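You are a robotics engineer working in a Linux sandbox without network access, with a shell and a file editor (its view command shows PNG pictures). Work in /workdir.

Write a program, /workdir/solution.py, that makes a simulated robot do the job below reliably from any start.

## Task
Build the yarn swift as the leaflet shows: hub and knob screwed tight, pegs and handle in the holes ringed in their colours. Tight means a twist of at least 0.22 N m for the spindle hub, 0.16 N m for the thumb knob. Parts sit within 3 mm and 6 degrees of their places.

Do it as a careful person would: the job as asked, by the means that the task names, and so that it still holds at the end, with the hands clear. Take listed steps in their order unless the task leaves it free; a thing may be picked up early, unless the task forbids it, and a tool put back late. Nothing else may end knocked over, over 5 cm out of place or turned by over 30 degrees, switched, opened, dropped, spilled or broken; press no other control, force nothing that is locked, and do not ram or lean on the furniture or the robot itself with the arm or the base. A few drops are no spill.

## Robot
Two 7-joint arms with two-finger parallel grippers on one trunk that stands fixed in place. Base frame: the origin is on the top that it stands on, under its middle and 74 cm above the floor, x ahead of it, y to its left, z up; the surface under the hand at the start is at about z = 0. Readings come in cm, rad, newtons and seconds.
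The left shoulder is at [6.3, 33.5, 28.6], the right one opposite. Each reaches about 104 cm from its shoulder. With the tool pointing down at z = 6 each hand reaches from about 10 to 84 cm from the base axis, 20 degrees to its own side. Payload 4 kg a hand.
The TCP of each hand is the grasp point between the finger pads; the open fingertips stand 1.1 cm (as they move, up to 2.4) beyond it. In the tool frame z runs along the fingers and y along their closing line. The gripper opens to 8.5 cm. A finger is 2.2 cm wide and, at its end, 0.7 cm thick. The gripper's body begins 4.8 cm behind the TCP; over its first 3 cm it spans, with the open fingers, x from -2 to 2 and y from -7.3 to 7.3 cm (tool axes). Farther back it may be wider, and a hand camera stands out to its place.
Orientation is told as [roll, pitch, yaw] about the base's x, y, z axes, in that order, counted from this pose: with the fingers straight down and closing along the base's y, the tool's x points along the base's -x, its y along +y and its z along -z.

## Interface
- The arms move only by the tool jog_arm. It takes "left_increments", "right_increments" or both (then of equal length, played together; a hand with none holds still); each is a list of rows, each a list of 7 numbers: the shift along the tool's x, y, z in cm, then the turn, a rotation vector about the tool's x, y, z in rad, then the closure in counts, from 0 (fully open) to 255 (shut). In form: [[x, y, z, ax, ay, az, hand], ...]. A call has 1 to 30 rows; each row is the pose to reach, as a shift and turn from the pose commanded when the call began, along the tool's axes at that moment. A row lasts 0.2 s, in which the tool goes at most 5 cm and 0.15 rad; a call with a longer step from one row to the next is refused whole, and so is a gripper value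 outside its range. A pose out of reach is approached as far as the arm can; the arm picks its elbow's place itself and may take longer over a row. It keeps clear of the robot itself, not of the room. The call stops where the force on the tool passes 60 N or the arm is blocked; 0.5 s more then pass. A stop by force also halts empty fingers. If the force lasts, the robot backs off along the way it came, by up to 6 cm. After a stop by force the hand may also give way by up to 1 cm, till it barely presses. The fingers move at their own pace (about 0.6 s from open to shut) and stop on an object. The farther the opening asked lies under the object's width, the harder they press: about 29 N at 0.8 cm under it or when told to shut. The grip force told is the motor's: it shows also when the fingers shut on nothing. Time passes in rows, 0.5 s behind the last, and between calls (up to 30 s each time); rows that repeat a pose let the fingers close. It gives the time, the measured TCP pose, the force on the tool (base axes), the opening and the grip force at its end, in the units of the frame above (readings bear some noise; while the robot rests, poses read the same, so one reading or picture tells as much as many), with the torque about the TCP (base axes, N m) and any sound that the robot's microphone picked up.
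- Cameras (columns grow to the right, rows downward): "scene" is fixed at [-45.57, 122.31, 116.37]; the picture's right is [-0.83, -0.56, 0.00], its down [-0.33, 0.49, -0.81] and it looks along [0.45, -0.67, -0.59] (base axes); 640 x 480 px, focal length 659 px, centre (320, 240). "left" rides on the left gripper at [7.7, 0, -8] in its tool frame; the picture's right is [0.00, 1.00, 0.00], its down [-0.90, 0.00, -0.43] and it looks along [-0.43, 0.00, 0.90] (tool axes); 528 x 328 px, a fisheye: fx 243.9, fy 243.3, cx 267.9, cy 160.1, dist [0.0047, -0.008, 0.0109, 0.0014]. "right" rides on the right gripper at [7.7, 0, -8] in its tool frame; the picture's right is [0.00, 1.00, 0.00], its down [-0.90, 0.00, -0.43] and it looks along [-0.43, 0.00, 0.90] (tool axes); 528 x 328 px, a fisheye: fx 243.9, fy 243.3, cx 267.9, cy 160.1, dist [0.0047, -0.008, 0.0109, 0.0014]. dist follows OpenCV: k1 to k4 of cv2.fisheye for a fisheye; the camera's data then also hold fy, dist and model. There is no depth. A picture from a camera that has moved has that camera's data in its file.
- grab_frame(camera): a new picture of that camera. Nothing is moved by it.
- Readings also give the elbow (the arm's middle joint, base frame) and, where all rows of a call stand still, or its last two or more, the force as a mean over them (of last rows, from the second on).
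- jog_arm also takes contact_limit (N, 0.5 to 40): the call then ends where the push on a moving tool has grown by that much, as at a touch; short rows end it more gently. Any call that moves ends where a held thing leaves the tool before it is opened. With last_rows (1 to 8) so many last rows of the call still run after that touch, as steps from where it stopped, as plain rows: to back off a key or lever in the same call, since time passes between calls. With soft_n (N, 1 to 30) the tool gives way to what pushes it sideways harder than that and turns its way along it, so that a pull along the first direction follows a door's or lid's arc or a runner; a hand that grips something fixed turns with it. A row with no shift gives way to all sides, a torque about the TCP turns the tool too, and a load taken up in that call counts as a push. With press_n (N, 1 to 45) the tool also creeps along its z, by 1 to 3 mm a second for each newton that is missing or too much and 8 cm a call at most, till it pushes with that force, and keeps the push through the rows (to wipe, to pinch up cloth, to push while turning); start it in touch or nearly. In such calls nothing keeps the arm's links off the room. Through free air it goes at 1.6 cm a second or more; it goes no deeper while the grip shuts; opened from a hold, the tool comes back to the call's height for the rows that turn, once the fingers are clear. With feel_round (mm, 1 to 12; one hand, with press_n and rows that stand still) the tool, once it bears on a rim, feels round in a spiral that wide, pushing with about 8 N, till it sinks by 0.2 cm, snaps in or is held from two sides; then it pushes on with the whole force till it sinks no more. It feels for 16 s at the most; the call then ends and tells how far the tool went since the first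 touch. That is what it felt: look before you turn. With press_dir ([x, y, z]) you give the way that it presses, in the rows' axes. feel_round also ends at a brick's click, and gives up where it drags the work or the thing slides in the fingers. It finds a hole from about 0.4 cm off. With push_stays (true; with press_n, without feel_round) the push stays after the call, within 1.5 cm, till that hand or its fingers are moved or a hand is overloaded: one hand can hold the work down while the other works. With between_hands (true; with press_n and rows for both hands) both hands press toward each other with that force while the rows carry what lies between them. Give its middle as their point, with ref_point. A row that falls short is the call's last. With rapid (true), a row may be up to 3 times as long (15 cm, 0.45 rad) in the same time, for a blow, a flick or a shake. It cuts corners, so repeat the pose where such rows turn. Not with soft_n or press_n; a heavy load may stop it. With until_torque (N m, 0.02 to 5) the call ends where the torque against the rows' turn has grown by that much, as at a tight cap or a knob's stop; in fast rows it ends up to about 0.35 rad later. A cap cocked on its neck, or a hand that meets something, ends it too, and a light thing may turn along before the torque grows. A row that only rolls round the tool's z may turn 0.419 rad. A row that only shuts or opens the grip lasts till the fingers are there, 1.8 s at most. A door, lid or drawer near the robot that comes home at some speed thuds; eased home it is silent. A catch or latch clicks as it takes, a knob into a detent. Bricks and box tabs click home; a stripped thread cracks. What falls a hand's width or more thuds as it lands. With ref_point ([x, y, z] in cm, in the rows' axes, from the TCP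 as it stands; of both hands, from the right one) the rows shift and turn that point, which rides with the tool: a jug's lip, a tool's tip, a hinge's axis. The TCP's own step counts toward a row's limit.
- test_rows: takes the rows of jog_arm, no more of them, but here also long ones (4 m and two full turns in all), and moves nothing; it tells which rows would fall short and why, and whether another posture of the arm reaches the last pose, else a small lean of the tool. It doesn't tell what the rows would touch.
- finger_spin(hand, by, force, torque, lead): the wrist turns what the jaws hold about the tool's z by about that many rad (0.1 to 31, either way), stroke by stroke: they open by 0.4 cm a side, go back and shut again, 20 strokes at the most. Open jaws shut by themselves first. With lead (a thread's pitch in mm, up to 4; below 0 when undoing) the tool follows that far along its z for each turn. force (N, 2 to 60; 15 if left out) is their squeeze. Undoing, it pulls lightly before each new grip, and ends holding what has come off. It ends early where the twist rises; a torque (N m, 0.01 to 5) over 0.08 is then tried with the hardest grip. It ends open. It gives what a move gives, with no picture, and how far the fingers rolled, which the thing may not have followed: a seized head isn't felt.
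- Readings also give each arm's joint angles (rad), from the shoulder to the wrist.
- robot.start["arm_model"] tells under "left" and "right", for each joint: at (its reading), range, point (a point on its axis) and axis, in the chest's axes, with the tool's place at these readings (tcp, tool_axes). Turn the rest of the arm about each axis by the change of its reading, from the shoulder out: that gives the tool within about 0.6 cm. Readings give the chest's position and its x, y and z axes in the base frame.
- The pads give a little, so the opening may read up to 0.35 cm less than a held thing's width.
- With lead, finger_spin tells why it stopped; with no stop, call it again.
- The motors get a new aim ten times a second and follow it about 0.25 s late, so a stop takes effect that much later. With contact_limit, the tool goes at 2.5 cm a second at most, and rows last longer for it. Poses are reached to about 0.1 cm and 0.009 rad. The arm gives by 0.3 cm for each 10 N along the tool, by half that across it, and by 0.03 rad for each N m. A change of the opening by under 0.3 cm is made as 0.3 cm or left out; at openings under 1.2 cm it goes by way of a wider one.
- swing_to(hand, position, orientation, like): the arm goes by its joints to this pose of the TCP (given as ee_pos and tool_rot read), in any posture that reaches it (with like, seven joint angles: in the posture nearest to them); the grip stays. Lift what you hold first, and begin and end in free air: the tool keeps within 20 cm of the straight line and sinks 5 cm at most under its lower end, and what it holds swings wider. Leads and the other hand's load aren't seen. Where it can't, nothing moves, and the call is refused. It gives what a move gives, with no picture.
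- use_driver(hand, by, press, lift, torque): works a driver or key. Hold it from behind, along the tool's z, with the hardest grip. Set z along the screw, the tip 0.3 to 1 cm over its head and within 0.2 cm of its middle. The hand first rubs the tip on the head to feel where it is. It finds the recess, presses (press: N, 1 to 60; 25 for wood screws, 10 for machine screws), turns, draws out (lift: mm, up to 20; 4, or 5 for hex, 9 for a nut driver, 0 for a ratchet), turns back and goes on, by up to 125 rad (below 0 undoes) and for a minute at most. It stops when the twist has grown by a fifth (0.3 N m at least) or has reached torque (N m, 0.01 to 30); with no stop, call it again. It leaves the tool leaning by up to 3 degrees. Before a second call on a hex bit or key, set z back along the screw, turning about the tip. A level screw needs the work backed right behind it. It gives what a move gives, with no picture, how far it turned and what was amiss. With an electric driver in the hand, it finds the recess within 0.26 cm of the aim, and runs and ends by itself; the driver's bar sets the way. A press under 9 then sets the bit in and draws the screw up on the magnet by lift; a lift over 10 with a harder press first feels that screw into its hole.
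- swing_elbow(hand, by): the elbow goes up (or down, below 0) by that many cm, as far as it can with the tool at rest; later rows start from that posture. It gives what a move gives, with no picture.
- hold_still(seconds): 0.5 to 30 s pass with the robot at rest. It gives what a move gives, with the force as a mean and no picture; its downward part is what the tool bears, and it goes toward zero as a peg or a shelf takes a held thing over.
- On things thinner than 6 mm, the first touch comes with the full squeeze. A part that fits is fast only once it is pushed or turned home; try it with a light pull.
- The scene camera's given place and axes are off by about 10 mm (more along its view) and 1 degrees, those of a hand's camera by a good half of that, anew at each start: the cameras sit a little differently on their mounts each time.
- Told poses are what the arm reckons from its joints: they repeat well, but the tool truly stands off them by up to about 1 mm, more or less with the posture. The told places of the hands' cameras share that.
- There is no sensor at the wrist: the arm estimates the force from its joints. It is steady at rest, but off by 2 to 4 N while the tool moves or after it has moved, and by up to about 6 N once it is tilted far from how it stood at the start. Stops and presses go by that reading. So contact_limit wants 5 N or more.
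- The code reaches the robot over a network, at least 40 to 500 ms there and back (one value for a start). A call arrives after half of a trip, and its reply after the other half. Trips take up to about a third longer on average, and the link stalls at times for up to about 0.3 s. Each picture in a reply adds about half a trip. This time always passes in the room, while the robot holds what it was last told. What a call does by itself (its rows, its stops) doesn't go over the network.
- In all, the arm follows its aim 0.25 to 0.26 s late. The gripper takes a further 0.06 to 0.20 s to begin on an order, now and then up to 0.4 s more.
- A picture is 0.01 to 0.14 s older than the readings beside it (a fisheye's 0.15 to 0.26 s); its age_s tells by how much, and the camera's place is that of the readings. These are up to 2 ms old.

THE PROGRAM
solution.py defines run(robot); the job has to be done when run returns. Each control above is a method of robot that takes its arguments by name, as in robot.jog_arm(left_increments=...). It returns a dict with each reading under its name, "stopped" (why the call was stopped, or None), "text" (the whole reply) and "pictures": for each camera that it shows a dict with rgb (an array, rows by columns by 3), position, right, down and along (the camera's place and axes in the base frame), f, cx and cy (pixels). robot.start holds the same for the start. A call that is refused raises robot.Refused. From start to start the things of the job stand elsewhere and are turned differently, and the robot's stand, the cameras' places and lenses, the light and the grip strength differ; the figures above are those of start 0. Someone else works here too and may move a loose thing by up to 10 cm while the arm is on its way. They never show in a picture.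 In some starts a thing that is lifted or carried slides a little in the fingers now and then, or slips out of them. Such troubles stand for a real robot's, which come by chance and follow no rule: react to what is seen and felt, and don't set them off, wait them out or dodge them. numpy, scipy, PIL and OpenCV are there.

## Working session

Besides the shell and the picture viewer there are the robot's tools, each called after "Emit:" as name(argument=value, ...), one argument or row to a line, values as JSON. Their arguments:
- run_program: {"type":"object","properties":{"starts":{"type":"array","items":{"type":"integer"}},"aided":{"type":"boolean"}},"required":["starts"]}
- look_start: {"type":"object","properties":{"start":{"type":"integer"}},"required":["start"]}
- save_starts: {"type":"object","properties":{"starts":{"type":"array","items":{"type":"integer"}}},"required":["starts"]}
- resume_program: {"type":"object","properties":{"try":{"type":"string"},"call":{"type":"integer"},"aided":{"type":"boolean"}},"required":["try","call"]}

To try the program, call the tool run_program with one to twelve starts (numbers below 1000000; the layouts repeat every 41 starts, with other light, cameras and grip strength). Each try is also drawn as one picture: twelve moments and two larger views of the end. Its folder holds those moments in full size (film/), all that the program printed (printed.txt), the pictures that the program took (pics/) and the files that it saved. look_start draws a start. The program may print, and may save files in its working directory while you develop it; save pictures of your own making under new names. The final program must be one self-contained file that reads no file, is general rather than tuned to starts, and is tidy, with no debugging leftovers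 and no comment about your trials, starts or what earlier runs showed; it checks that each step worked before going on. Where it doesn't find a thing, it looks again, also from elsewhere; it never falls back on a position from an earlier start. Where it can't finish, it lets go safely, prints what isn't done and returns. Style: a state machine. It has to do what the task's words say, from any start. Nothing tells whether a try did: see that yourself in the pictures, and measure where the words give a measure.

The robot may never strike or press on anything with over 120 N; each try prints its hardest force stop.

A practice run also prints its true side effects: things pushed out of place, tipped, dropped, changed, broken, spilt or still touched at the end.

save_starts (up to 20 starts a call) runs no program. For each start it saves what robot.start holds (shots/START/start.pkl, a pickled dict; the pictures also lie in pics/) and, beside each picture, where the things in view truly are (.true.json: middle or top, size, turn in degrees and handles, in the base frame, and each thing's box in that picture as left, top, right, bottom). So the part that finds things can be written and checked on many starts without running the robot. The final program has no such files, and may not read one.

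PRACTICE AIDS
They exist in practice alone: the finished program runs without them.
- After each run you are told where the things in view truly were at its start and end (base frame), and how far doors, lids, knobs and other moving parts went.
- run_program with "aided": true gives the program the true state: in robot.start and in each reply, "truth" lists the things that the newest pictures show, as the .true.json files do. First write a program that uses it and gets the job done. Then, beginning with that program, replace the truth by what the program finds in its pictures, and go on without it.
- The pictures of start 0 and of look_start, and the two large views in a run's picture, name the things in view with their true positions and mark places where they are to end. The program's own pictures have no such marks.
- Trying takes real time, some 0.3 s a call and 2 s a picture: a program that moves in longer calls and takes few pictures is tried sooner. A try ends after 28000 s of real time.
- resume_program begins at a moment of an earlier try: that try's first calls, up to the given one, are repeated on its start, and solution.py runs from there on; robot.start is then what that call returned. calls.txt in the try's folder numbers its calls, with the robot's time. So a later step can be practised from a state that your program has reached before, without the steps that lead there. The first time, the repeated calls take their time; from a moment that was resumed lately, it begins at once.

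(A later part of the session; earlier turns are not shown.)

```bash
cd /workdir; cat src/f_plan.py
```

```text
# ---------------------------------------------------------------- the leaflet's steps

class Step(NamedTuple):
    part: str
    on: str  # the part by which its place is told
    place: np.ndarray
    entry: float = 0.0  # how far above its place it first meets the work
    thread: float = 0.0  # how far above its place it rests before it is screwed down
    tight: float = 0.0

    @property
    def has_tenon(self):
        return self.part in ("skein peg", "winding handle")

    @property
    def hover(self):
        """From how far above its place it is lined up: a tenon has to be seen clear of the painted ring of its colour."""
        return self.entry - self.thread + (4.5 if self.has_tenon else 2.5)


ARMS = ("upper arm", "lower arm")
HUB_TOP = FOOT_HEIGHT + HUB_HEIGHT
ARM_LEVEL = HUB_TOP + RING_HEIGHT
KNOB_LEVEL = ARM_LEVEL + ARM_HEIGHT + RING_HEIGHT
SPINDLE_TOP = FOOT_HEIGHT + SPINDLE_LENGTH

STEPS = [
    Step("studded foot bar", "site", np.eye(4)),
    Step("cross foot bar", "studded foot bar", flat_pose(0, 0, 0, np.pi / 2), STUD_TOP - FOOT_HEIGHT / 2),
    Step("spindle hub", "studded foot bar", flat_pose(0, 0, FOOT_HEIGHT), STUD_TOP - FOOT_HEIGHT, 0.7, 0.22),
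    Step("bearing ring", "studded foot bar", flat_pose(0, 0, HUB_TOP), SPINDLE_TOP - HUB_TOP),
    Step("lower arm", "studded foot bar", flat_pose(0, 0, ARM_LEVEL), SPINDLE_TOP - ARM_LEVEL),
    Step("upper arm", "lower arm", flat_pose(0, 0, 0, np.pi / 2), SPINDLE_TOP - ARM_LEVEL - ARM_HEIGHT / 2),
    Step("bearing ring", "studded foot bar", flat_pose(0, 0, KNOB_LEVEL - RING_HEIGHT), SPINDLE_TOP - KNOB_LEVEL + RING_HEIGHT),
    Step("thumb knob", "studded foot bar", flat_pose(0, 0, KNOB_LEVEL), SPINDLE_TOP - KNOB_LEVEL, 0.85, 0.16),
    *[Step("skein peg", arm, flat_pose(side * PEG_HOLE, 0, ARM_HEIGHT - TENON), TENON)
      for arm in ARMS[::-1] for side in (1, -1)],
    Step("winding handle", "upper arm", flat_pose(HANDLE_HOLE, 0, ARM_HEIGHT - TENON), TENON),
]

# The half sizes that the four bars cover, seen from above in the site's axes, in the order in which they are built.
FOOTPRINTS = {"studded foot bar": (13, 1.8), "cross foot bar": (1.8, 13), "lower arm": (20, 1.5), "upper arm": (1.5, 20)}
# How many of these bars are built while a thing still has to be kept clear of them; four for all others.
BARS_BEFORE = {"studded foot bar": 0, "cross foot bar": 1, "spindle hub": 2, "lower arm": 2, "peg block": 2, "upper arm": 3}


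# ---------------------------------------------------------------- grasps

# Each part's width between the pads, and the levels on the standing part between which the pads hold it.
GRIPS = {"studded foot bar": (3.6, 0.5, 2.7), "cross foot bar": (3.6, 0.5, 2.7), "lower arm": (3.0, 0.35, 2.2),
         "upper arm": (3.0, 0.35, 2.2), "spindle hub": (3.58, 1.3, 3.0), "bearing ring": (3.1, 0.1, 0.8),
         "thumb knob": (3.4, 0.3, 1.9), "skein peg": (1.35, 3.6, 7.0), "winding handle": (2.2, 2.7, 4.7)}
LYING_GRIPS = {"spindle hub": (1.7, 1.4), "bearing ring": (0.4, 0.6), "thumb knob": (1.2, 0.9), "skein peg": (5.0, 1.0),
               "winding handle": (3.7, 1.0)}
# The costs of holding a bar so far from its middle, and of leaning the hand by so many degrees over a lying part.
BAR_OFFSETS = {3.5: 0.0, 5.0: 0.7, -3.5: 1.0, 7.0: 3.0, -6.0: 3.0}
BAR_ENDS = {11.0: 2.0, -11.0: 2.0, 14.5: 2.5, -14.5: 2.5, 18.0: 3.0, -18.0: 3.0}
LYING_LEANS = {-45: 0.8, -35: 0.3, -28: 1.5, -15: 0.5, 0: 0.0, 15: 0.5, 45: 0.3, 55: 0.0}
LOOK_HEIGHT, TIPPING = 7.0, deg(50)


class Grasp(NamedTuple):
    tool: np.ndarray
    width: float
    cost: float


class Move(NamedTuple):
    """A part, who takes it and how, and where it is to go."""
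    part: Part
    hand: Hand
    hold: np.ndarray  # the part's pose in the tool frame
    width: float
    opening: float
    goal: np.ndarray = None
    lifted: bool = True


def pad_pose(centre, yaw, lean, width, lowest, band):
    """The tool pose whose pads reach down to the lowest level and, within the band of levels, are centred on the point."""
    x, z = np.meshgrid(np.linspace(-1.1, 1.1, 23), fingertip(width) - np.linspace(0, 3.0, 31))
    T = tool_pose((0, 0, 0), yaw, lean)
    pad = apply(T, np.c_[x.ravel(), 0 * x.ravel(), z.ravel()])
    lift = lowest - pad[:, 2].min()
    middle = pad[(band[0] <= pad[:, 2] + lift) & (pad[:, 2] + lift <= band[1])].mean(0)
    return shifted(T, (centre[0] - middle[0], centre[1] - middle[1], lift))


def grasps(part, lifted=True):
    """The ways to take hold of the part as it lies; a bar that isn't to be lifted may be held far from its middle."""
    level = Part(part.name, resting(part.shape, levelled(part), 0, 0))
    offsets = BAR_OFFSETS if lifted else {x: cost for x, cost in (BAR_OFFSETS | BAR_ENDS).items() if abs(x) < part.shape.size[0] / 2 - 1.5}
    return [grasp._replace(tool=part.pose @ inverse(level.pose) @ grasp.tool) for grasp in level_grasps(level, offsets)]


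def level_grasps(part, offsets):
    """The grasps of a part that rests on the table; a bar that has to be tipped over is held by its upper edges only."""
    width, low, high = GRIPS[part.name]
    origin, axis = part.pose[:3, 3], part.pose[:3, 2]
    if part.shape.is_turned and abs(axis[2]) < 0.7:
        along, depth = LYING_GRIPS[part.name]
        centre = origin + along * axis
        return [Grasp(pad_pose(centre, azimuth(axis) + flip, deg(lean), width, max(0.12, centre[2] - depth), centre[2] + np.array([-0.2, 0.2])),
                      width, cost) for flip in (0, np.pi) for lean, cost in LYING_LEANS.items()]
    if not part.shape.is_turned:
        if not part.upright:
            width = width if abs(axis[2]) > 0.7 else part.shape.boxes[0, 1, 2]
            high = apply(part.pose, part.shape.solids[0].corners)[:, 2].max()
            low = high - 1.1
        ways = [(part.middle + heading(part.yaw + flip) * offset, part.yaw + flip, lean, cost + (lean / 22) ** 2)
                for flip in (0, np.pi) for offset, cost in offsets.items() for lean in (0, -15, 15, -30, 30)]
    else:
        yaws = deg(np.arange(0, 360, 15))
        leans = (0, -15, 15, -28, 28, -40, 40) if axis[2] > 0 else (-45, 45, -35, 55)
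        ways = [(origin, yaw, lean, (lean / 20) ** 2 * (axis[2] > 0)) for yaw in yaws for lean in leans]
    return [Grasp(pad_pose(centre, yaw, deg(lean), width, low, (low, high)), width, cost) for centre, yaw, lean, cost in ways]


def righted(T, angle=0.0):
    """The rotation of T after the least turn that leaves its z axis at that angle from the vertical."""
    axis = np.cross(T[:3, 2], UP)
    return turn(axis / max(norm(axis), 1e-9) * (np.arctan2(norm(axis), T[2, 2]) - angle)) @ T[:3, :3]


def is_tipped(part, T):
    """Whether the pose has a bar on one of its long edges, about to fall over."""
    return not part.shape.is_turned and 0.5 < abs(T[2, 1]) < 0.87


def box_gap(boxes, T, points, limit):
    """The least distance, up to the limit, from the boxes at pose T to the points (x, y, z and a margin of their own)."""
    local = (points[:, :3] - T[:3, 3]) @ T[:3, :3]
    near = ((local > boxes[:, 0].min(0) - limit - 1) & (local < boxes[:, 1].max(0) + limit + 1)).all(1)
    outside = np.maximum(np.maximum(boxes[:, None, 0] - local[near], local[near] - boxes[:, None, 1]), 0)
    return (norm(outside) - points[near, 3]).min(initial=limit)


def box_corners(boxes, T):
    picks = np.array(list(itertools.product((0, 1), repeat=3)))
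    return apply(T, boxes[:, picks, np.arange(3)].reshape(-1, 3))


def crowding(gap):
    return 6 * max(0.0, 1 - gap) ** 2 if gap > 0.12 else np.inf


def ease(hand, points):
    """A rough cost of working straight down at the points."""
    radius = norm(points[..., :2] - hand.base[:2])
    return np.where((24 < radius) & (radius < 69), np.maximum(0, np.maximum((33 - radius) / 5, (radius - 57) / 6)) ** 2, np.inf)


def rim(part):
    """A few points round the part, seen from above, and last of all its middle."""
    hull = cv2.convexHull(apply(part.pose, part.shape.corners)[:, :2].astype(np.float32))[:, 0]
    hull = np.vstack([hull, hull[:1]])
    length = np.r_[0, np.cumsum(norm(np.diff(hull, axis=0)))]
    marks = np.linspace(0, length[-1], int(length[-1] / 2) + 5)
    return np.vstack([np.c_[np.interp(marks, length, hull[:, 0]), np.interp(marks, length, hull[:, 1])], part.middle[:2]])


def room_left(name, points, bars):
    """By how much a thing's rim, in the site's axes, keeps clear enough of those bars to be fetched; below 0 it doesn't."""
    room = np.full(points.shape[:-2], np.inf)
    for bar in bars:
        gaps = norm(np.maximum(np.abs(points) - FOOTPRINTS[bar], 0))
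        room = np.minimum(room, gaps.min(-1) - 2.5)
        if bar in ARMS and name in GRIPS:
            room = np.minimum(room, gaps[..., -1] - (8.5 if name == "upper arm" else 7.0))
    return room


def bars_before(name):
    return list(FOOTPRINTS)[:BARS_BEFORE.get(name, 4)]


# ---------------------------------------------------------------- the scene and plans in it

class Scene:
    """What is known of the table and the things on it."""

    def __init__(self, hands):
        self.hands = hands
        self.table, self.site = None, None
        self.leaflet, self.block = Part("leaflet"), Part("peg block")
        self.fixtures = [self.leaflet, Part("trunk", np.eye(4))] + [Part("arm base", pose(hand.base)) for hand in hands]
        self.loose, self.built, self.todo = [Part(step.part) for step in STEPS], [], list(STEPS)

    @property
    def things(self):
        return [part for part in [*self.fixtures, self.block, *self.loose, *self.built] if part.pose is not None]

    def part(self, name):
        return next(part for part in self.built + self.loose if part.name == name)

    def place(self, step):
        return (self.site if step.on == "site" else self.part(step.on).pose) @ step.place

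    def lift(self, part, step):
        """How far the part stands above the step's place; infinite unless it is upright and right over it."""
        place = self.place(step)
        off = part.pose[:3, 3] - place[:3, 3]
        in_line = part.shape.is_turned or abs(wrap(part.yaw - azimuth(place[:, 0]), np.pi)) < deg(5)
        return off[2] if in_line and part.upright and norm(off[:2]) < 0.35 and off[2] > -0.4 else np.inf

    def on_table(self, points, margin=0.0):
        return (np.abs((points[..., :2] - self.table[:2, 3]) @ self.table[:2, :2]) < TABLE_HALF - margin).all(-1)

    def obstacles(self, *without):
        clouds = [(part.cloud, 0.7 * (part in self.fixtures)) for part in self.things if part not in without]
        return np.vstack([np.c_[cloud, np.full(len(cloud), margin)] for cloud, margin in clouds])

    def gap(self, boxes, T, obstacles, limit=2.0):
        """The room round the boxes at pose T: to the obstacles, the wall and whatever stands beside the table."""
        corners = apply(inverse(self.table), box_corners(boxes, T))
        beside = np.maximum(TABLE_HALF[1] + 14 - np.abs(corners[:, 1]), corners[:, 2] - 28)
        return min(box_gap(boxes, T, obstacles, limit), TABLE_HALF[0] - 2 - corners[:, 0].max(), beside.min())

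    def shaft_gap(self, tool, opening, obstacles):
        """The room that the gripper has on its way straight down to the pose."""
        boxes = gripper_boxes(opening)
        return min(self.gap(boxes, shifted(tool, UP * lift), obstacles) for lift in (0.4, 2.5, 5.0, 8.0))

    def grip_room(self, part, grasp, obstacles):
        """The cost and the opening with which the fingers best get round the part."""
        boxes = gripper_boxes(grasp.width)
        own = np.c_[part.cloud, np.zeros(len(part.cloud))]
        if box_corners(boxes[[1, 2, 3, 5, 6, 7, 8, 9, 10, 11]], grasp.tool)[:, 2].min() < 0.1 or box_gap(boxes[8:], grasp.tool, own, 1) < 0.1:
            return np.inf, 0
        best = (np.inf, 0)
        for spare, cost in ((1.8, 0), (1.0, 0.8), (0.45, 3.0)):
            if cost < best[0]:
                best = min(best, (cost + crowding(self.shaft_gap(grasp.tool, grasp.width + spare, obstacles)), grasp.width + spare))
        return best

    def drop_room(self, move, obstacles):
        """The cost of the gripper's closeness to other things where it lets go."""
        tool, boxes = move.goal @ inverse(move.hold), gripper_boxes(move.width)
        lowest = box_corners(boxes, tool)[:, 2].min()
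        if lowest < -0.9 or box_corners(boxes[8:], tool)[:, 2].min() < 0.1:
            return np.inf
        return crowding(self.shaft_gap(tool, move.width + 0.8, obstacles)) + max(0, -3 * lowest)

    def goal_costs(self, move, goals):
        """The move once for each goal (cost, pose) that the hand can bring the part to, with its cost."""
        for cost, goal in goals:
            tool = goal @ inverse(move.hold)
            cost += move.hand.strain(tool) if abs(tool[2, 1]) < 0.25 or is_tipped(move.part, goal) else np.inf
            if cost < np.inf:
                yield cost + max(0, tool[2, 2] + 0.7) * 3, move._replace(goal=goal)

    def moves(self, part, goals, busy, straight, lifted):
        """The ways to bring the part to one of the goals, the cheapest first; busy is the hand that is at work."""
        obstacles, queue, order, rooms, given = self.obstacles(part), [], itertools.count(), {}, []

        def push(cost, *entry):
            if cost < np.inf:
                heapq.heappush(queue, (cost, next(order), *entry))

        for index, grasp in enumerate(grasps(part, lifted)):
            hold = inverse(grasp.tool) @ part.pose
            for hand in self.hands if not straight or hold[2, 2] < -0.995 else ():
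                strain = max(hand.strain(grasp.tool), hand.strain(shifted(grasp.tool, UP * LOOK_HEIGHT)))
                travel = 0.15 * abs(hand.coordinates(grasp.tool)[3] - hand.here[3]) + 0.5 * (hand is not busy)
                push(grasp.cost + strain + travel, "grip", (index, hand), Move(part, hand, hold, grasp.width, 0, lifted=lifted), grasp)
        while queue:
            cost, _, stage, key, move, grasp = heapq.heappop(queue)
            if stage == "grip":
                if key[0] not in rooms:
                    rooms[key[0]] = self.grip_room(part, grasp, obstacles)
                push(cost + rooms[key[0]][0], "goal", key, move._replace(opening=rooms[key[0]][1]), grasp)
            elif stage == "goal":
                twist = move.hand.coordinates(grasp.tool)[3]
                for extra, option in self.goal_costs(move, goals):
                    end_twist = move.hand.coordinates(option.goal @ inverse(move.hold))[3]
                    extra += 0.15 * abs(end_twist - twist) + 2 * straight * max(0, deg(225) - end_twist)
                    push(cost + extra, "drop", key, option, grasp)
            elif given.count(key) >= 2:
                continue
            elif stage == "drop":
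                push(cost + self.drop_room(move, obstacles), "ready", key, move, grasp)
            else:
                given.append(key)
                DEV["cost"] = cost  # dev
                yield move

    def seats(self, step, part):
        """The poses (cost, pose) in which the part counts as fitted."""
        place = shifted(self.place(step), UP * step.thread)
        if part.shape.is_turned:
            return [(0.0, pose(place[:3, 3], turn(UP * yaw) @ righted(part.pose))) for yaw in deg(np.arange(0, 360, 15))]
        seats = [place, place @ flat_pose(0, 0, 0, np.pi)]
        crank = np.array([HANDLE_HOLE, 0, 0])
        return [(min(3.0, *(ease(hand, apply(T, crank)) for hand in self.hands)) * (part.name == "upper arm"), T) for T in seats]

    def spots(self, part, lying=False):
        """Poses (cost, pose) on the table in which the part is out of the way and easy to take up again.

        A turned part is stood upright; if it stands on its head, or is to stay lying, it is laid on its side.
        A bar with the wrong side up is set on an edge, from which it can fall over towards the right one.
        """
        if not part.shape.is_turned:
            level = turn(-UP * part.yaw) @ levelled(part)
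            tipped = [turn([roll, 0, 0]) @ level for roll in (-TIPPING, TIPPING)]
            rotations = [level] if level[2, 2] > 0.7 else [R for R in tipped if R[2, 2] > level[2, 2]]
            yaws, spins = deg(np.arange(0, 180, 15)), (0, np.pi)
        else:
            if part.pose[2, 2] < -0.7:
                rotations = [part.pose[:3, :3] @ turn(heading(a) * np.pi / 2) for a in deg(np.arange(0, 360, 45))]
            else:
                rotations = [righted(part.pose, np.pi / 2 * lying)]
            yaws, spins = [0.0], deg(np.arange(0, 360, 30))
        model = Part(part.name, resting(part.shape, rotations[0], 0, 0))
        points = rim(model)
        if part.shape.is_turned:
            points = np.vstack([[heading(a)[:2] * norm(points).max() for a in deg(np.arange(0, 360, 45))], (0, 0)])
        x, y, yaw = (a.ravel() for a in np.meshgrid(np.arange(6, 66, 2.0), np.arange(-60, 61, 2.0), yaws))
        c, s = np.cos(yaw)[:, None], np.sin(yaw)[:, None]
        world = np.dstack([x[:, None] + c * points[:, 0] - s * points[:, 1], y[:, None] + s * points[:, 0] + c * points[:, 1]])
        free = self.distances(world, part).min(1)
        room = room_left(part.name, (world - self.site[:2, 3]) @ self.site[:2, :2], bars_before(part.name))
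        eases = np.array([ease(hand, world[:, -1]) for hand in self.hands])
        cost = (norm(world[:, -1] - part.middle[:2]) / 25 + (np.maximum(0, 7 - free) / 3) ** 2 + np.maximum(0, 2 - room) / 2
                + eases.min(0) + np.minimum(eases.max(0), 4) / 4)
        cost[(free < 2.5) | (room < 0.3) | ~self.on_table(world, 4).all(1)] = np.inf
        goals = []
        for _ in range(16 if lying else 8):
            k = cost.argmin()
            if cost[k] < np.inf:
                goals += [(cost[k], resting(part.shape, turn(UP * (yaw[k] + spin)) @ R, x[k], y[k])) for R in rotations for spin in spins]
                cost[np.hypot(x - x[k], y - y[k]) + 10 * np.abs(wrap(yaw - yaw[k], np.pi)) < 7] = np.inf
        obstacles = self.obstacles(part)
        goals = [(cost, T) for cost, T in goals if not part.has_lain(T)]
        return [(cost + 2 * self.taking_cost(Part(part.name, T), obstacles), T) for cost, T in goals] if lying else goals

    def slides(self, part):
        """Poses (cost, pose) to which a bar can be slid along the table, and in which there is room to grip its middle."""
        obstacles, goals = self.obstacles(part), []
        least = min(0.6, self.gap(part.shape.boxes, part.pose, obstacles) - 0.1)
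        for angle in part.yaw + deg(np.arange(0, 360, 45)):
            for way in np.arange(1.5, 14, 1.5):
                T = shifted(part.pose, heading(angle) * way)
                if self.gap(part.shape.boxes, T, obstacles) < least or not self.on_table(apply(T, part.shape.middle), 6):
                    break
                if way % 3 == 0 and not part.has_lain(T):
                    goals.append((way / 4 + self.taking_cost(Part(part.name, T), obstacles), T))
        return goals

    def taking_cost(self, part, obstacles):
        """The cost of the best grasp of the part; one that lies on its side needs a grasp with which it can be stood upright."""
        options = [(grasp.cost + min(max(hand.strain(shifted(grasp.tool, UP * lift)) for lift in (0, LOOK_HEIGHT)) for hand in self.hands), grasp)
                   for grasp in grasps(part) if not part.shape.is_turned or grasp.tool[:3, 2] @ part.pose[:3, 2] < -0.55]
        best = np.inf
        for cost, grasp in sorted(options, key=lambda option: option[0]):
            if cost < min(best, 3.5):
                best = min(best, cost + self.grip_room(part, grasp, obstacles)[0])
        return best

    def distances(self, points, without):
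        """How far each point lies from the nearest thing, seen from above."""
        def cells(points):
            return tuple(np.moveaxis(np.clip(2 * points[..., :2] + 200, 0, 399).astype(int), -1, 0))

        free = np.ones((400, 400), np.uint8)
        free[cells(self.obstacles(without))] = 0
        return cv2.distanceTransform(free, cv2.DIST_L2, 5)[cells(points)] / 2

    def best_site(self):
        """Where to build: in easy reach of both hands, with room for the arms and little to clear away."""
        bar = self.part("studded foot bar")
        grid = np.meshgrid(np.arange(20, 47, 1.5), np.arange(-27, 28, 1.5), deg(np.arange(0, 180, 10)))
        x, y, yaw = (np.r_[own, values.ravel()] for own, values in zip((*bar.pose[:2, 3], bar.yaw), grid))
        centre, along, across = np.c_[x, y], np.c_[np.cos(yaw), np.sin(yaw)], np.c_[-np.sin(yaw), np.cos(yaw)]
        cost = np.r_[0 if bar.upright else np.inf, np.full(len(x) - 1, 1.5)] + sum(np.minimum(ease(hand, centre), 8) for hand in self.hands)
        holes = [centre + side * PEG_HOLE * way for side in (-1, 1) for way in (along, across)]
        peg_hands = [hand for hand in self.hands if ease(hand, self.block.middle) < np.inf] or self.hands
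        cost += sum(np.minimum(np.min([ease(hand, hole) for hand in peg_hands], 0), 8) for hole in holes) / 2
        cost += sum(30 * ~self.on_table(centre + side * 15 * way) for side in (-1, 1) for way in (along, across))
        rings = []
        for part in self.things:
            away = rim(part)[None] - centre[:, None]
            local = np.dstack([np.sum(away * along[:, None], 2), np.sum(away * across[:, None], 2)])
            room = room_left(part.name, local, bars_before(part.name))
            if part.name == "bearing ring":
                rings.append(room)
                room = room_left(part.name, local, bars_before("spindle hub"))
            if part in self.loose and part.name != "skein peg":
                cost += (room < 0) * (3 + part.shape.size[0] / 10) + 0.1 * np.clip(2 - room, 0, 2)
            else:
                cost += 10 * np.maximum(0, -room)
                cost += (part is not self.block) * np.maximum(0, 22 - norm(away).min(1)) ** 2 / 8
        cost += 3 * (np.max(rings, 0) < 0)
        k = cost.argmin()
        note("site", x[k], y[k], np.degrees(yaw[k]), "cost", cost[k], "stays" * int(k == 0))  # dev
        return flat_pose(x[k], y[k], 0, yaw[k]), k == 0

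    def room_of(self, part, bars):
        return room_left(part.name, (rim(part) - self.site[:2, 3]) @ self.site[:2, :2], bars)

    @property
    def arms(self):
        return [part for part in self.built if part.name in ARMS]

    @property
    def askew(self):
        """How far the arms are turned from their places over the foot bars."""
        return wrap(self.arms[0].yaw - self.built[0].yaw, np.pi)

    def about_spindle(self, angle):
        return self.site @ flat_pose(0, 0, 0, angle) @ inverse(self.site)

    def can_turn_arms(self, angle):
        obstacles = self.obstacles(*self.built)
        return all(self.gap(self.arms[0].shape.boxes, self.about_spindle(a + quarter) @ self.arms[0].pose, obstacles) > 0.5
                   for a in np.linspace(0, angle, 12) for quarter in (0, np.pi / 2))

    def freeing_turn(self, part):
        """A turn of the arms that leaves the part midway between two of them; None if there is none, or no use in it."""
        away = (part.middle - self.site[:3, 3])[:2]
        if not self.arms or norm(away) > 30:
            return None
        angle = wrap(azimuth(away) - self.arms[0].yaw - np.pi / 4, np.pi / 2)
        return next((a for a in (angle, angle - np.sign(angle) * np.pi / 2) if abs(angle) > deg(8) and self.can_turn_arms(a)), None)

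    def blockers(self, step):
        """The loose parts that have to be cleared away before the step."""
        return [part for part in self.loose if step.part in bars_before(part.name) and part.pose is not None and part.hole is None
                and self.room_of(part, [step.part]) < -0.7]

    def can_slide(self, move):
        """Whether the gripper has room on the straight way from the part to its goal."""
        obstacles = self.obstacles(move.part, *self.built * (move.part in self.built))
        way = densify([T @ inverse(move.hold) for T in (move.part.pose, move.goal)], 1.5)
        return all(self.gap(gripper_boxes(move.width), T, obstacles) > 0.1 for T in way)

    def route(self, hand, start, end, opening, load=None, hold=None):
        """Tool poses that lead from start to end (the hand's coordinates) over and round everything; None if none do."""
        obstacles, boxes = self.obstacles(load), gripper_boxes(opening)

        def is_free(coordinates, margin=1.5):
            T = hand.place_of(coordinates)
            bodies = [(boxes, T)] + ([(load.shape.boxes, T @ hold)] if load else [])
            return all(box_corners(*body)[:, 2].min() > margin and self.gap(*body, obstacles) > margin for body in bodies)

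        def at(coordinates, height):
            return np.r_[coordinates[:2], max(coordinates[2], height), coordinates[3:]]

        def clear_above(coordinates):
            return next((c for c in (at(coordinates, coordinates[2] + lift) for lift in (*range(8), *range(8, 26, 2))) if is_free(c, 1.9)), coordinates)

        def is_good(way):
            strains = (hand.strain(hand.place_of(c)) for c in way[::2])
            return all(strain < np.inf for strain in itertools.dropwhile(np.isinf, strains)) and all(map(is_free, way[1::2]))

        if load:
            way = np.array([clear_above(c) for c in between([start, end])])
            apart = np.abs(np.subtract.outer(*[np.arange(len(way))] * 2))
            way[:, 2] = (way[:, 2] - 1.5 * apart).max(1)
            if is_good(way) and all(map(is_free, way[2:-1:2])):
                return [hand.place_of(c) for c in [*way, end]]
        first, last = clear_above(start), clear_above(end)
        options = []
        for height in (0, 10, 14, 18, 22, 27, 32, 38):
            options.append((height, [at(first, height), at(last, height)]))
            for share, radius in itertools.product((0.5, 0.1, 0.9), (40, 32, 50)):
                via = [np.array([start[0] + share * (end[0] - start[0]), radius, height, twist, 0, 0]) for twist in (start[3], end[3])]
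                options.append((height + 12, [at(first, min(height, first[2] + 5)), *via, at(last, min(height, last[2] + 5))]))
        for _, keys in sorted(options, key=lambda option: option[0]):
            way = between(keys)
            if is_good(way):
                return [hand.place_of(c) for c in [*way, end]]
        return None


def between(keys):
    """Hand coordinates that lead evenly from one key to the next, about a row apart."""
    way = [keys[0]]
    for a, b in zip(keys, keys[1:]):
        change = b - a
        shift = norm(np.array([change[0] * max(a[1], b[1]), change[1], change[2]]))
        angle = norm(np.array([change[0] + change[3], change[4], change[5]]))
        count = int(max(shift / (0.9 * ROW_SHIFT), angle / (0.9 * ROW_TURN))) + 1
        way += [a + change * k / count for k in range(1, count + 1)]
    return way
```

```bash
cd /workdir; cat src/g_watch.py src/z_dev.py
```

```text
# ---------------------------------------------------------------- keeping the scene up to date

BARS = (*ARMS, "studded foot bar", "cross foot bar")
SEARCH_ORDER = (*ARMS, "peg block", *BARS[2:], "spindle hub", "thumb knob", "winding handle", "bearing ring", "skein peg")
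NUDGED = (0.3, 0.3, 0, 0, 0, 0.05)
IN_HAND = (0.15, 0.1, 0.15, 0.003, 0.03, 0.003)
SLID_IN_HAND = (1.0, 0.1, 1.0, 0.01, 0.3, 0.01)


class Lookout:
    """Brings the scene in line with the pictures."""

    def __init__(self, scene):
        self.scene = scene
        self.block_holes = BLOCK_HOLES[:4]

    @property
    def lost(self):
        scene = self.scene
        pegs_due = [part for part in scene.loose if part.name == "skein peg" and part.last_seen is None]
        parts = [part for part in [scene.block, *scene.loose] if part.pose is None and (scene.block.pose is not None or part not in pegs_due)]
        return sorted(parts, key=lambda part: SEARCH_ORDER.index(part.name))

    @property
    def bars(self):
        return [part for part in self.scene.things if part.name in BARS]

    def is_plausible(self, part):
        return self.scene.on_table(part.middle, -1) and all(
            norm(other.cloud - part.middle).min() > (0.5 if part.has_fallen else 1.15) for other in self.scene.things if other is not part)

    def survey(self, views):
        """Find the table, the leaflet and the parts, correcting the cameras roughly on the way."""
        scene = self.scene
        for part in [scene.leaflet, scene.block, *scene.loose]:
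            part.pose = part.last_seen = part.hole = None
        for hand in scene.hands:
            hand.table_tint = table_tint([view for view in views if view.hand is hand])
        for view in views:
            view.label()
        self.find_room(views)
        arms = [scene.part(name) for name in ARMS]
        for arm in arms:
            find(arm, views, scene.things, self.is_plausible, 0.3, stances(arm.shape)[:1])
        calibrate(self.bars, views, scene.things, (1.5, 0.8, 0.4))
        for arm in arms:
            arm.pose = None
        self.seek(views, 0.6, [part for part in self.lost if not part.shape.is_turned])
        calibrate(self.bars, views, scene.things, (0.6, 0.3))
        self.find_room(views)
        self.seek(views, 0.65)

    def find_room(self, views):
        self.scene.table = find_table(views)
        self.scene.leaflet.pose = find_leaflet(views, azimuth(self.scene.table[:, 0]))

    def seek(self, views, least, parts=None):
        """Search the views for what is lost."""
        for part in parts or self.lost:
            if part is self.scene.block:
                self.find_block(views, least)
            elif not part.has_fallen:
                find(part, views, self.scene.things, self.is_plausible, least)
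                note("find", part.name, part.pose is not None and part.middle, truth(part))  # dev
            elif not self.find_in_place(part, views):
                self.find_fallen(part, views, least)

    def find_fallen(self, part, views, least):
        """Search for a part that may lie any way up: on the table, else on something low, else on the swift's arms."""
        scene, best = self.scene, (least, None)
        for height in (0, 2.4, ARM_LEVEL + ARM_HEIGHT)[:2 + (len(scene.built) > 4)] if len(views) > 1 else ():
            rests = [shifted(stance, UP * height) for stance in stances(part.shape)]
            part.pose = None
            score = find(part, views, scene.things, self.is_plausible, best[0] + 0.04 * (height > 0), rests, ASKEW if height else ON_TABLE)
            note("find fallen", part.name, height, score, part.pose is not None and part.middle, truth(part))  # dev
            best = max(best, (score, part.pose), key=lambda entry: entry[0])
            if best[0] > 0.82:
                break
        part.pose = best[1]
        if part.pose is not None:
            settle(part, views, scene.things)
            note("   settled", part.middle, part.pose[2, :3], truth(part))  # dev

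    def find_in_place(self, part, views):
        """Look for a part that was lost near its place in the swift."""
        scene, step = self.scene, self.scene.todo[0]
        if part.name == step.part and step.entry and norm((part.last_seen - scene.place(step)[:3, 3])[:2]) < 4:
            if self.height_over(part, step, views, 0.68) is None:
                part.pose = None
        return part.pose is not None

    def find_block(self, views, least):
        """Find the peg block, and the holes in which its pegs stand."""
        scene, block = self.scene, self.scene.block
        pegs = [part for part in scene.loose if part.name == "skein peg" and part.pose is None and part.last_seen is None]
        block.shape = filled_block(self.block_holes)
        score = find(block, views, scene.things, self.is_plausible, least)
        block.shape = SHAPES["peg block"]
        note("find block", score, block.pose is not None and block.middle, truth(block))  # dev
        if block.pose is not None:
            places = {x: block.pose @ flat_pose(x, 0, BLOCK_HEIGHT - TENON) for x in BLOCK_HOLES}
            holes = sorted(places, key=lambda x: -likeness(Part("skein peg", places[x]), views, scene.things)[0])
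            for peg, x in zip(pegs, holes):
                peg.pose, peg.hole = places[x], x

    def lose(self, part):
        """Mark the part as lost; the peg block and the pegs in it are lost together."""
        if part is self.scene.block or part.hole is not None:
            pegs = [peg for peg in self.scene.loose if peg.hole is not None]
            part, self.block_holes = self.scene.block, [peg.hole for peg in pegs]
            for peg in pegs:
                peg.pose, peg.hole = None, None
        part.lose()

    def confirm(self, part, view):
        """Refine the part's pose from a close view; says whether it is there."""
        before, others = part.pose, self.scene.things
        spread = (0.5, 0.5, 0, 0, 0, 0.02 if part.name != "thumb knob" and part.shape.is_turned and part.upright else 0.2)
        matched = fit(part, [view], others, spread, (1.0, 0.4, 0.15))
        score, sight = likeness(part, [view], others)
        note("confirm", part.name, "matched", matched, "like", score, "sight", sight, "moved", part.pose[:2, 3] - before[:2, 3], truth(part))  # dev
        if matched < 0.45 or score < 0.6:
            part.pose = before
        return part.pose is not before

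    def notice_changes(self, view, busy):
        """Follow the loose things near the camera, and mark those as lost whose places are bare."""
        scene = self.scene
        for part in [scene.block, *scene.loose]:
            if part is busy or part.pose is None or part.hole is not None or norm(part.cloud[::10] - view.eye).min() > 35:
                continue
            score, sight = likeness(part, [view], scene.things)
            if sight > 0.3 and score < 0.3:
                note("gone?", part.name, score, sight, truth(part))  # dev
                self.lose(part)
            elif sight > 0.3 and part is not scene.block:
                before = part.pose
                if fit(part, [view], scene.things, NUDGED, (0.8, 0.3)) < 0.5:
                    part.pose = before

    def riders(self, arm):
        return [part for part in self.scene.built if part.name == arm or part.shape.is_turned and part.step.on == arm]

    def set_swift(self, poses):
        for part, T in zip(self.scene.built, poses):
            part.pose = T
        self.scene.site = poses[0]

    def move_swift(self, parts, motion):
        self.set_swift([motion @ part.pose if part in parts else part.pose for part in self.scene.built])

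    def track_swift(self, views):
        """Refine the pose of what is built, whose arms may have turned; says whether it is there."""
        scene, built = self.scene, self.scene.built
        if not built:
            return True
        lower, upper = self.riders("lower arm"), self.riders("upper arm")
        before = [part.pose for part in built]
        best = (0.0, before)
        for reaches, slack in (((0.5, 0.2, 0.1), 1), ((2.5, 1.0, 0.4, 0.15), 5)):
            self.set_swift(before)
            if lower and slack > 1:
                self.best_turn(lower + upper, views)
            axis = built[0].pose
            groups = [(built, axis, (0.3 * slack, 0.3 * slack, 0, 0, 0, 0.03 * slack)), (lower + upper, axis, (0, 0, 0, 0, 0, 0.1)),
                      (lower, axis, (0.02, 0.02, 0, 0, 0, 0.01)), (upper, axis, (0.02, 0.02, 0, 0, 0, 0.01))]
            matched = fit_groups(built, views, scene.things, [group for group in groups if group[0]], reaches)
            scores, sights = np.array([likeness(part, views, scene.things) for part in built if part.name in BARS]).T
            score = np.average(scores, weights=sights ** 2)
            note("   swift matched", matched, "like", score, truth(*[p for p in built if p.name in BARS and p.name[0] != "c"]))  # dev
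            if score > 0.55 and matched > max(0.45, best[0] + 0.05):
                best = (matched, [part.pose for part in built])
            if best[0] > 0.7:
                break
        self.set_swift(best[1])
        return best[0] > 0

    def best_turn(self, parts, views):
        """Turn the parts about the spindle to where the pictures show the arms."""
        axis, scores = self.scene.built[0].pose, []
        notch = axis @ flat_pose(0, 0, 0, deg(6)) @ inverse(axis)
        self.move_swift(parts, np.linalg.matrix_power(inverse(notch), 15))
        for k in range(-14, 16):
            self.move_swift(parts, notch)
            scores.append(sum(likeness(part, views, self.scene.things)[0] for part in parts if part.name in BARS) - 0.002 * abs(k))
        self.move_swift(parts, np.linalg.matrix_power(inverse(notch), 29 - int(np.argmax(scores))))

    def find_swift(self, views):
        """Search for what is built by its uppermost bar."""
        scene = self.scene
        bar = [part for part in scene.built if part.name in BARS][-1]
        model, others = Part(bar.name), [part for part in scene.things if part not in scene.built]
        find(model, views, others, lambda part: norm(part.middle - bar.middle) < 25, 0.45, [pose(UP * bar.pose[2, 3])])
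        if model.pose is None:
            return False
        flip = np.pi * (abs(wrap(model.yaw - bar.yaw)) > np.pi / 2)
        shift = model.pose @ flat_pose(0, 0, 0, flip) @ inverse(bar.pose)
        self.move_swift(scene.built, shift)
        found = self.track_swift(views)
        if not found:
            self.move_swift(scene.built, inverse(shift))
        return found

    def measure_hold(self, hand, view):
        """Refine how the load sits between the fingers, where it may have slid or turned; says whether it is seen there."""
        part, others = hand.load, self.scene.things
        pad, before = hand.pose @ pose((0, 0, fingertip(hand.opening) - 1.0)), part.pose
        matched = fit(part, [view], others, IN_HAND, (0.4, 0.15, 0.1), pad)
        best = (matched + likeness(part, [view], others)[0], part.pose)
        first = best[0]  # dev
        if matched < 0.75:
            starts = []
            for pitch, x, z in itertools.product(deg(np.arange(-80, 81, 10)), (-0.8, 0, 0.8), (0, 0.8)):
                part.pose = pad @ motion([x, 0, z, 0, pitch, 0]) @ inverse(pad) @ before
                starts.append((likeness(part, [view], others)[0] - 0.1 * abs(pitch), part.pose))
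            for _, part.pose in [best] + sorted(starts, key=lambda start: -start[0])[:4]:
                matched = fit(part, [view], others, SLID_IN_HAND, (1.0, 0.4, 0.15), pad)
                best = max(best, (matched + likeness(part, [view], others)[0] - 0.1, part.pose), key=lambda entry: entry[0])
        part.pose = best[1]
        change = inverse(pad) @ part.pose @ inverse(before) @ pad  # dev
        note("   hold", first, best[0], "slid", change[:3, 3], np.degrees(rotvec(change)[1]), truth(part))  # dev
        hand.hold = inverse(hand.pose) @ part.pose
        return best[0] > 0.9

    def sag(self, step, view):
        """How far the step's hole lies below its level: a tenon that bears on the rim pushes its arm down."""
        scene, arm = self.scene, self.scene.part(step.on)
        before = arm.pose
        fit(arm, [view], scene.things, (0.1, 0.1, 0.05, 0.01, 0.1, 0.03), (1.0, 0.4, 0.15))
        sunk, arm.pose = scene.place(step)[2, 3], before
        return scene.place(step)[2, 3] - sunk

    def height_over(self, part, step, views, least=0.55):
        """How far the part sits above its place, on the upright line through it; None if it isn't seen there."""
        scene, starts = self.scene, []
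        others = [other for other in scene.things if other is not part]
        place = scene.place(step)
        flips = (0, np.pi) if part.name == "upper arm" else deg([0, 15, 30]) if part.name == "thumb knob" else (0,)
        for lift, flip in itertools.product(np.arange(0, step.entry + 0.3, 0.5), flips):
            part.pose = place @ flat_pose(0, 0, lift, flip)
            starts.append((likeness(part, views, others)[0] - 0.03 * lift, part.pose))
        part.pose = max(starts, key=lambda start: start[0])[1]
        spread = (0.03, 0.03, 0.5, 0.01, 0.01, 0.01 if part.shape.is_turned and part.name != "thumb knob" else 0.2)
        matched = fit(part, views, others, spread, (0.8, 0.3, 0.1), pose(part.pose[:3, 3]))
        score, sight = likeness(part, views, others)
        note("   sits", part.name, part.pose[:3, 3] - place[:3, 3], "matched", matched, "like", score, sight, truth(part))  # dev
        return part.pose[2, 3] - place[2, 3] if matched > least - 0.1 and score > least else None


import pickle, time, traceback, sys, glob, types
class Watchdog(BaseException): pass
class Guard:
    def __init__(s, robot): s.robot, s.start, s.Refused, s.t0, s.n = robot, robot.start, robot.Refused, time.time(), 0
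    def __getattr__(s, name):
        def call(**kw):
            s.n += 1
            if s.n > 1500 or time.time() - s.t0 > LIMIT_REAL or DEV["t"] > LIMIT_SIM or DEV.get("troubles", 0) > LIMIT_TROUBLES:
                raise Watchdog(f"calls {s.n} real {time.time() - s.t0:.0f} sim {DEV['t']} troubles {DEV.get('troubles')}")
            reply = getattr(s.robot, name)(**kw)
            DEV["calls"] = s.n
            return reply
        return call
class Saver(pickle.Pickler):
    def persistent_id(s, o):
        if isinstance(o, Guard): return ("robot",)
        if isinstance(o, Shape): return next((("shape", k) for k, v in SHAPES.items() if v is o), None)
        if isinstance(o, type) and globals().get(o.__name__) is o and o.__module__ == __name__: return ("class", o.__name__)
        if isinstance(o, View): return ("view",)
        if isinstance(o, Step): return ("step", next(k for k, v in enumerate(STEPS) if v is o))
class Loader(pickle.Unpickler):
    def persistent_load(s, k):
        return s.robot if k[0] == "robot" else SHAPES[k[1]] if k[0] == "shape" else globals()[k[1]] if k[0] == "class" else STEPS[k[1]] if k[0] == "step" else None
_plan = Builder.plan
def plan(self):
    try:
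        for k in ("pictures", "truth"): self.hands[0].readings.pop(k, None)
        Saver(open(f"state_{DEV['t']:07.1f}.pkl", "wb")).dump(self); note("   saved, call", DEV.get("calls"), "real", time.time() - self.robot.t0)
    except Exception as e: note("save failed", repr(e))
    return _plan(self)
Builder.plan = plan
def run(robot):
    DEV["log"] = open("log.txt", "w"); robot = Guard(robot)
    try:
        if robot.start["time_s"] > 5:
            DEV["t"] = robot.start["time_s"]
            name = min(glob.glob(f"/workdir/runs/{RESUME}/state_*.pkl"), key=lambda n: abs(float(n[-11:-4]) - DEV["t"])); note(name)
            loader = Loader(open(name, "rb")); loader.robot = robot; builder = loader.load(); builder.views = []; builder.readings = builder.hands[0].readings; builder.put_off = getattr(builder, "put_off", set()); DEV["scene"] = builder.scene
            builder.hands[0].readings.update(robot.start); builder.run(State.PLAN)
        else:
            Builder(robot).run()
    except (Exception, Watchdog): note(traceback.format_exc()); print(traceback.format_exc()[-500:])
    note("END real", time.time() - robot.t0)
    pickle.dump(DEV["pics"], open("out.pkl", "wb"))
```

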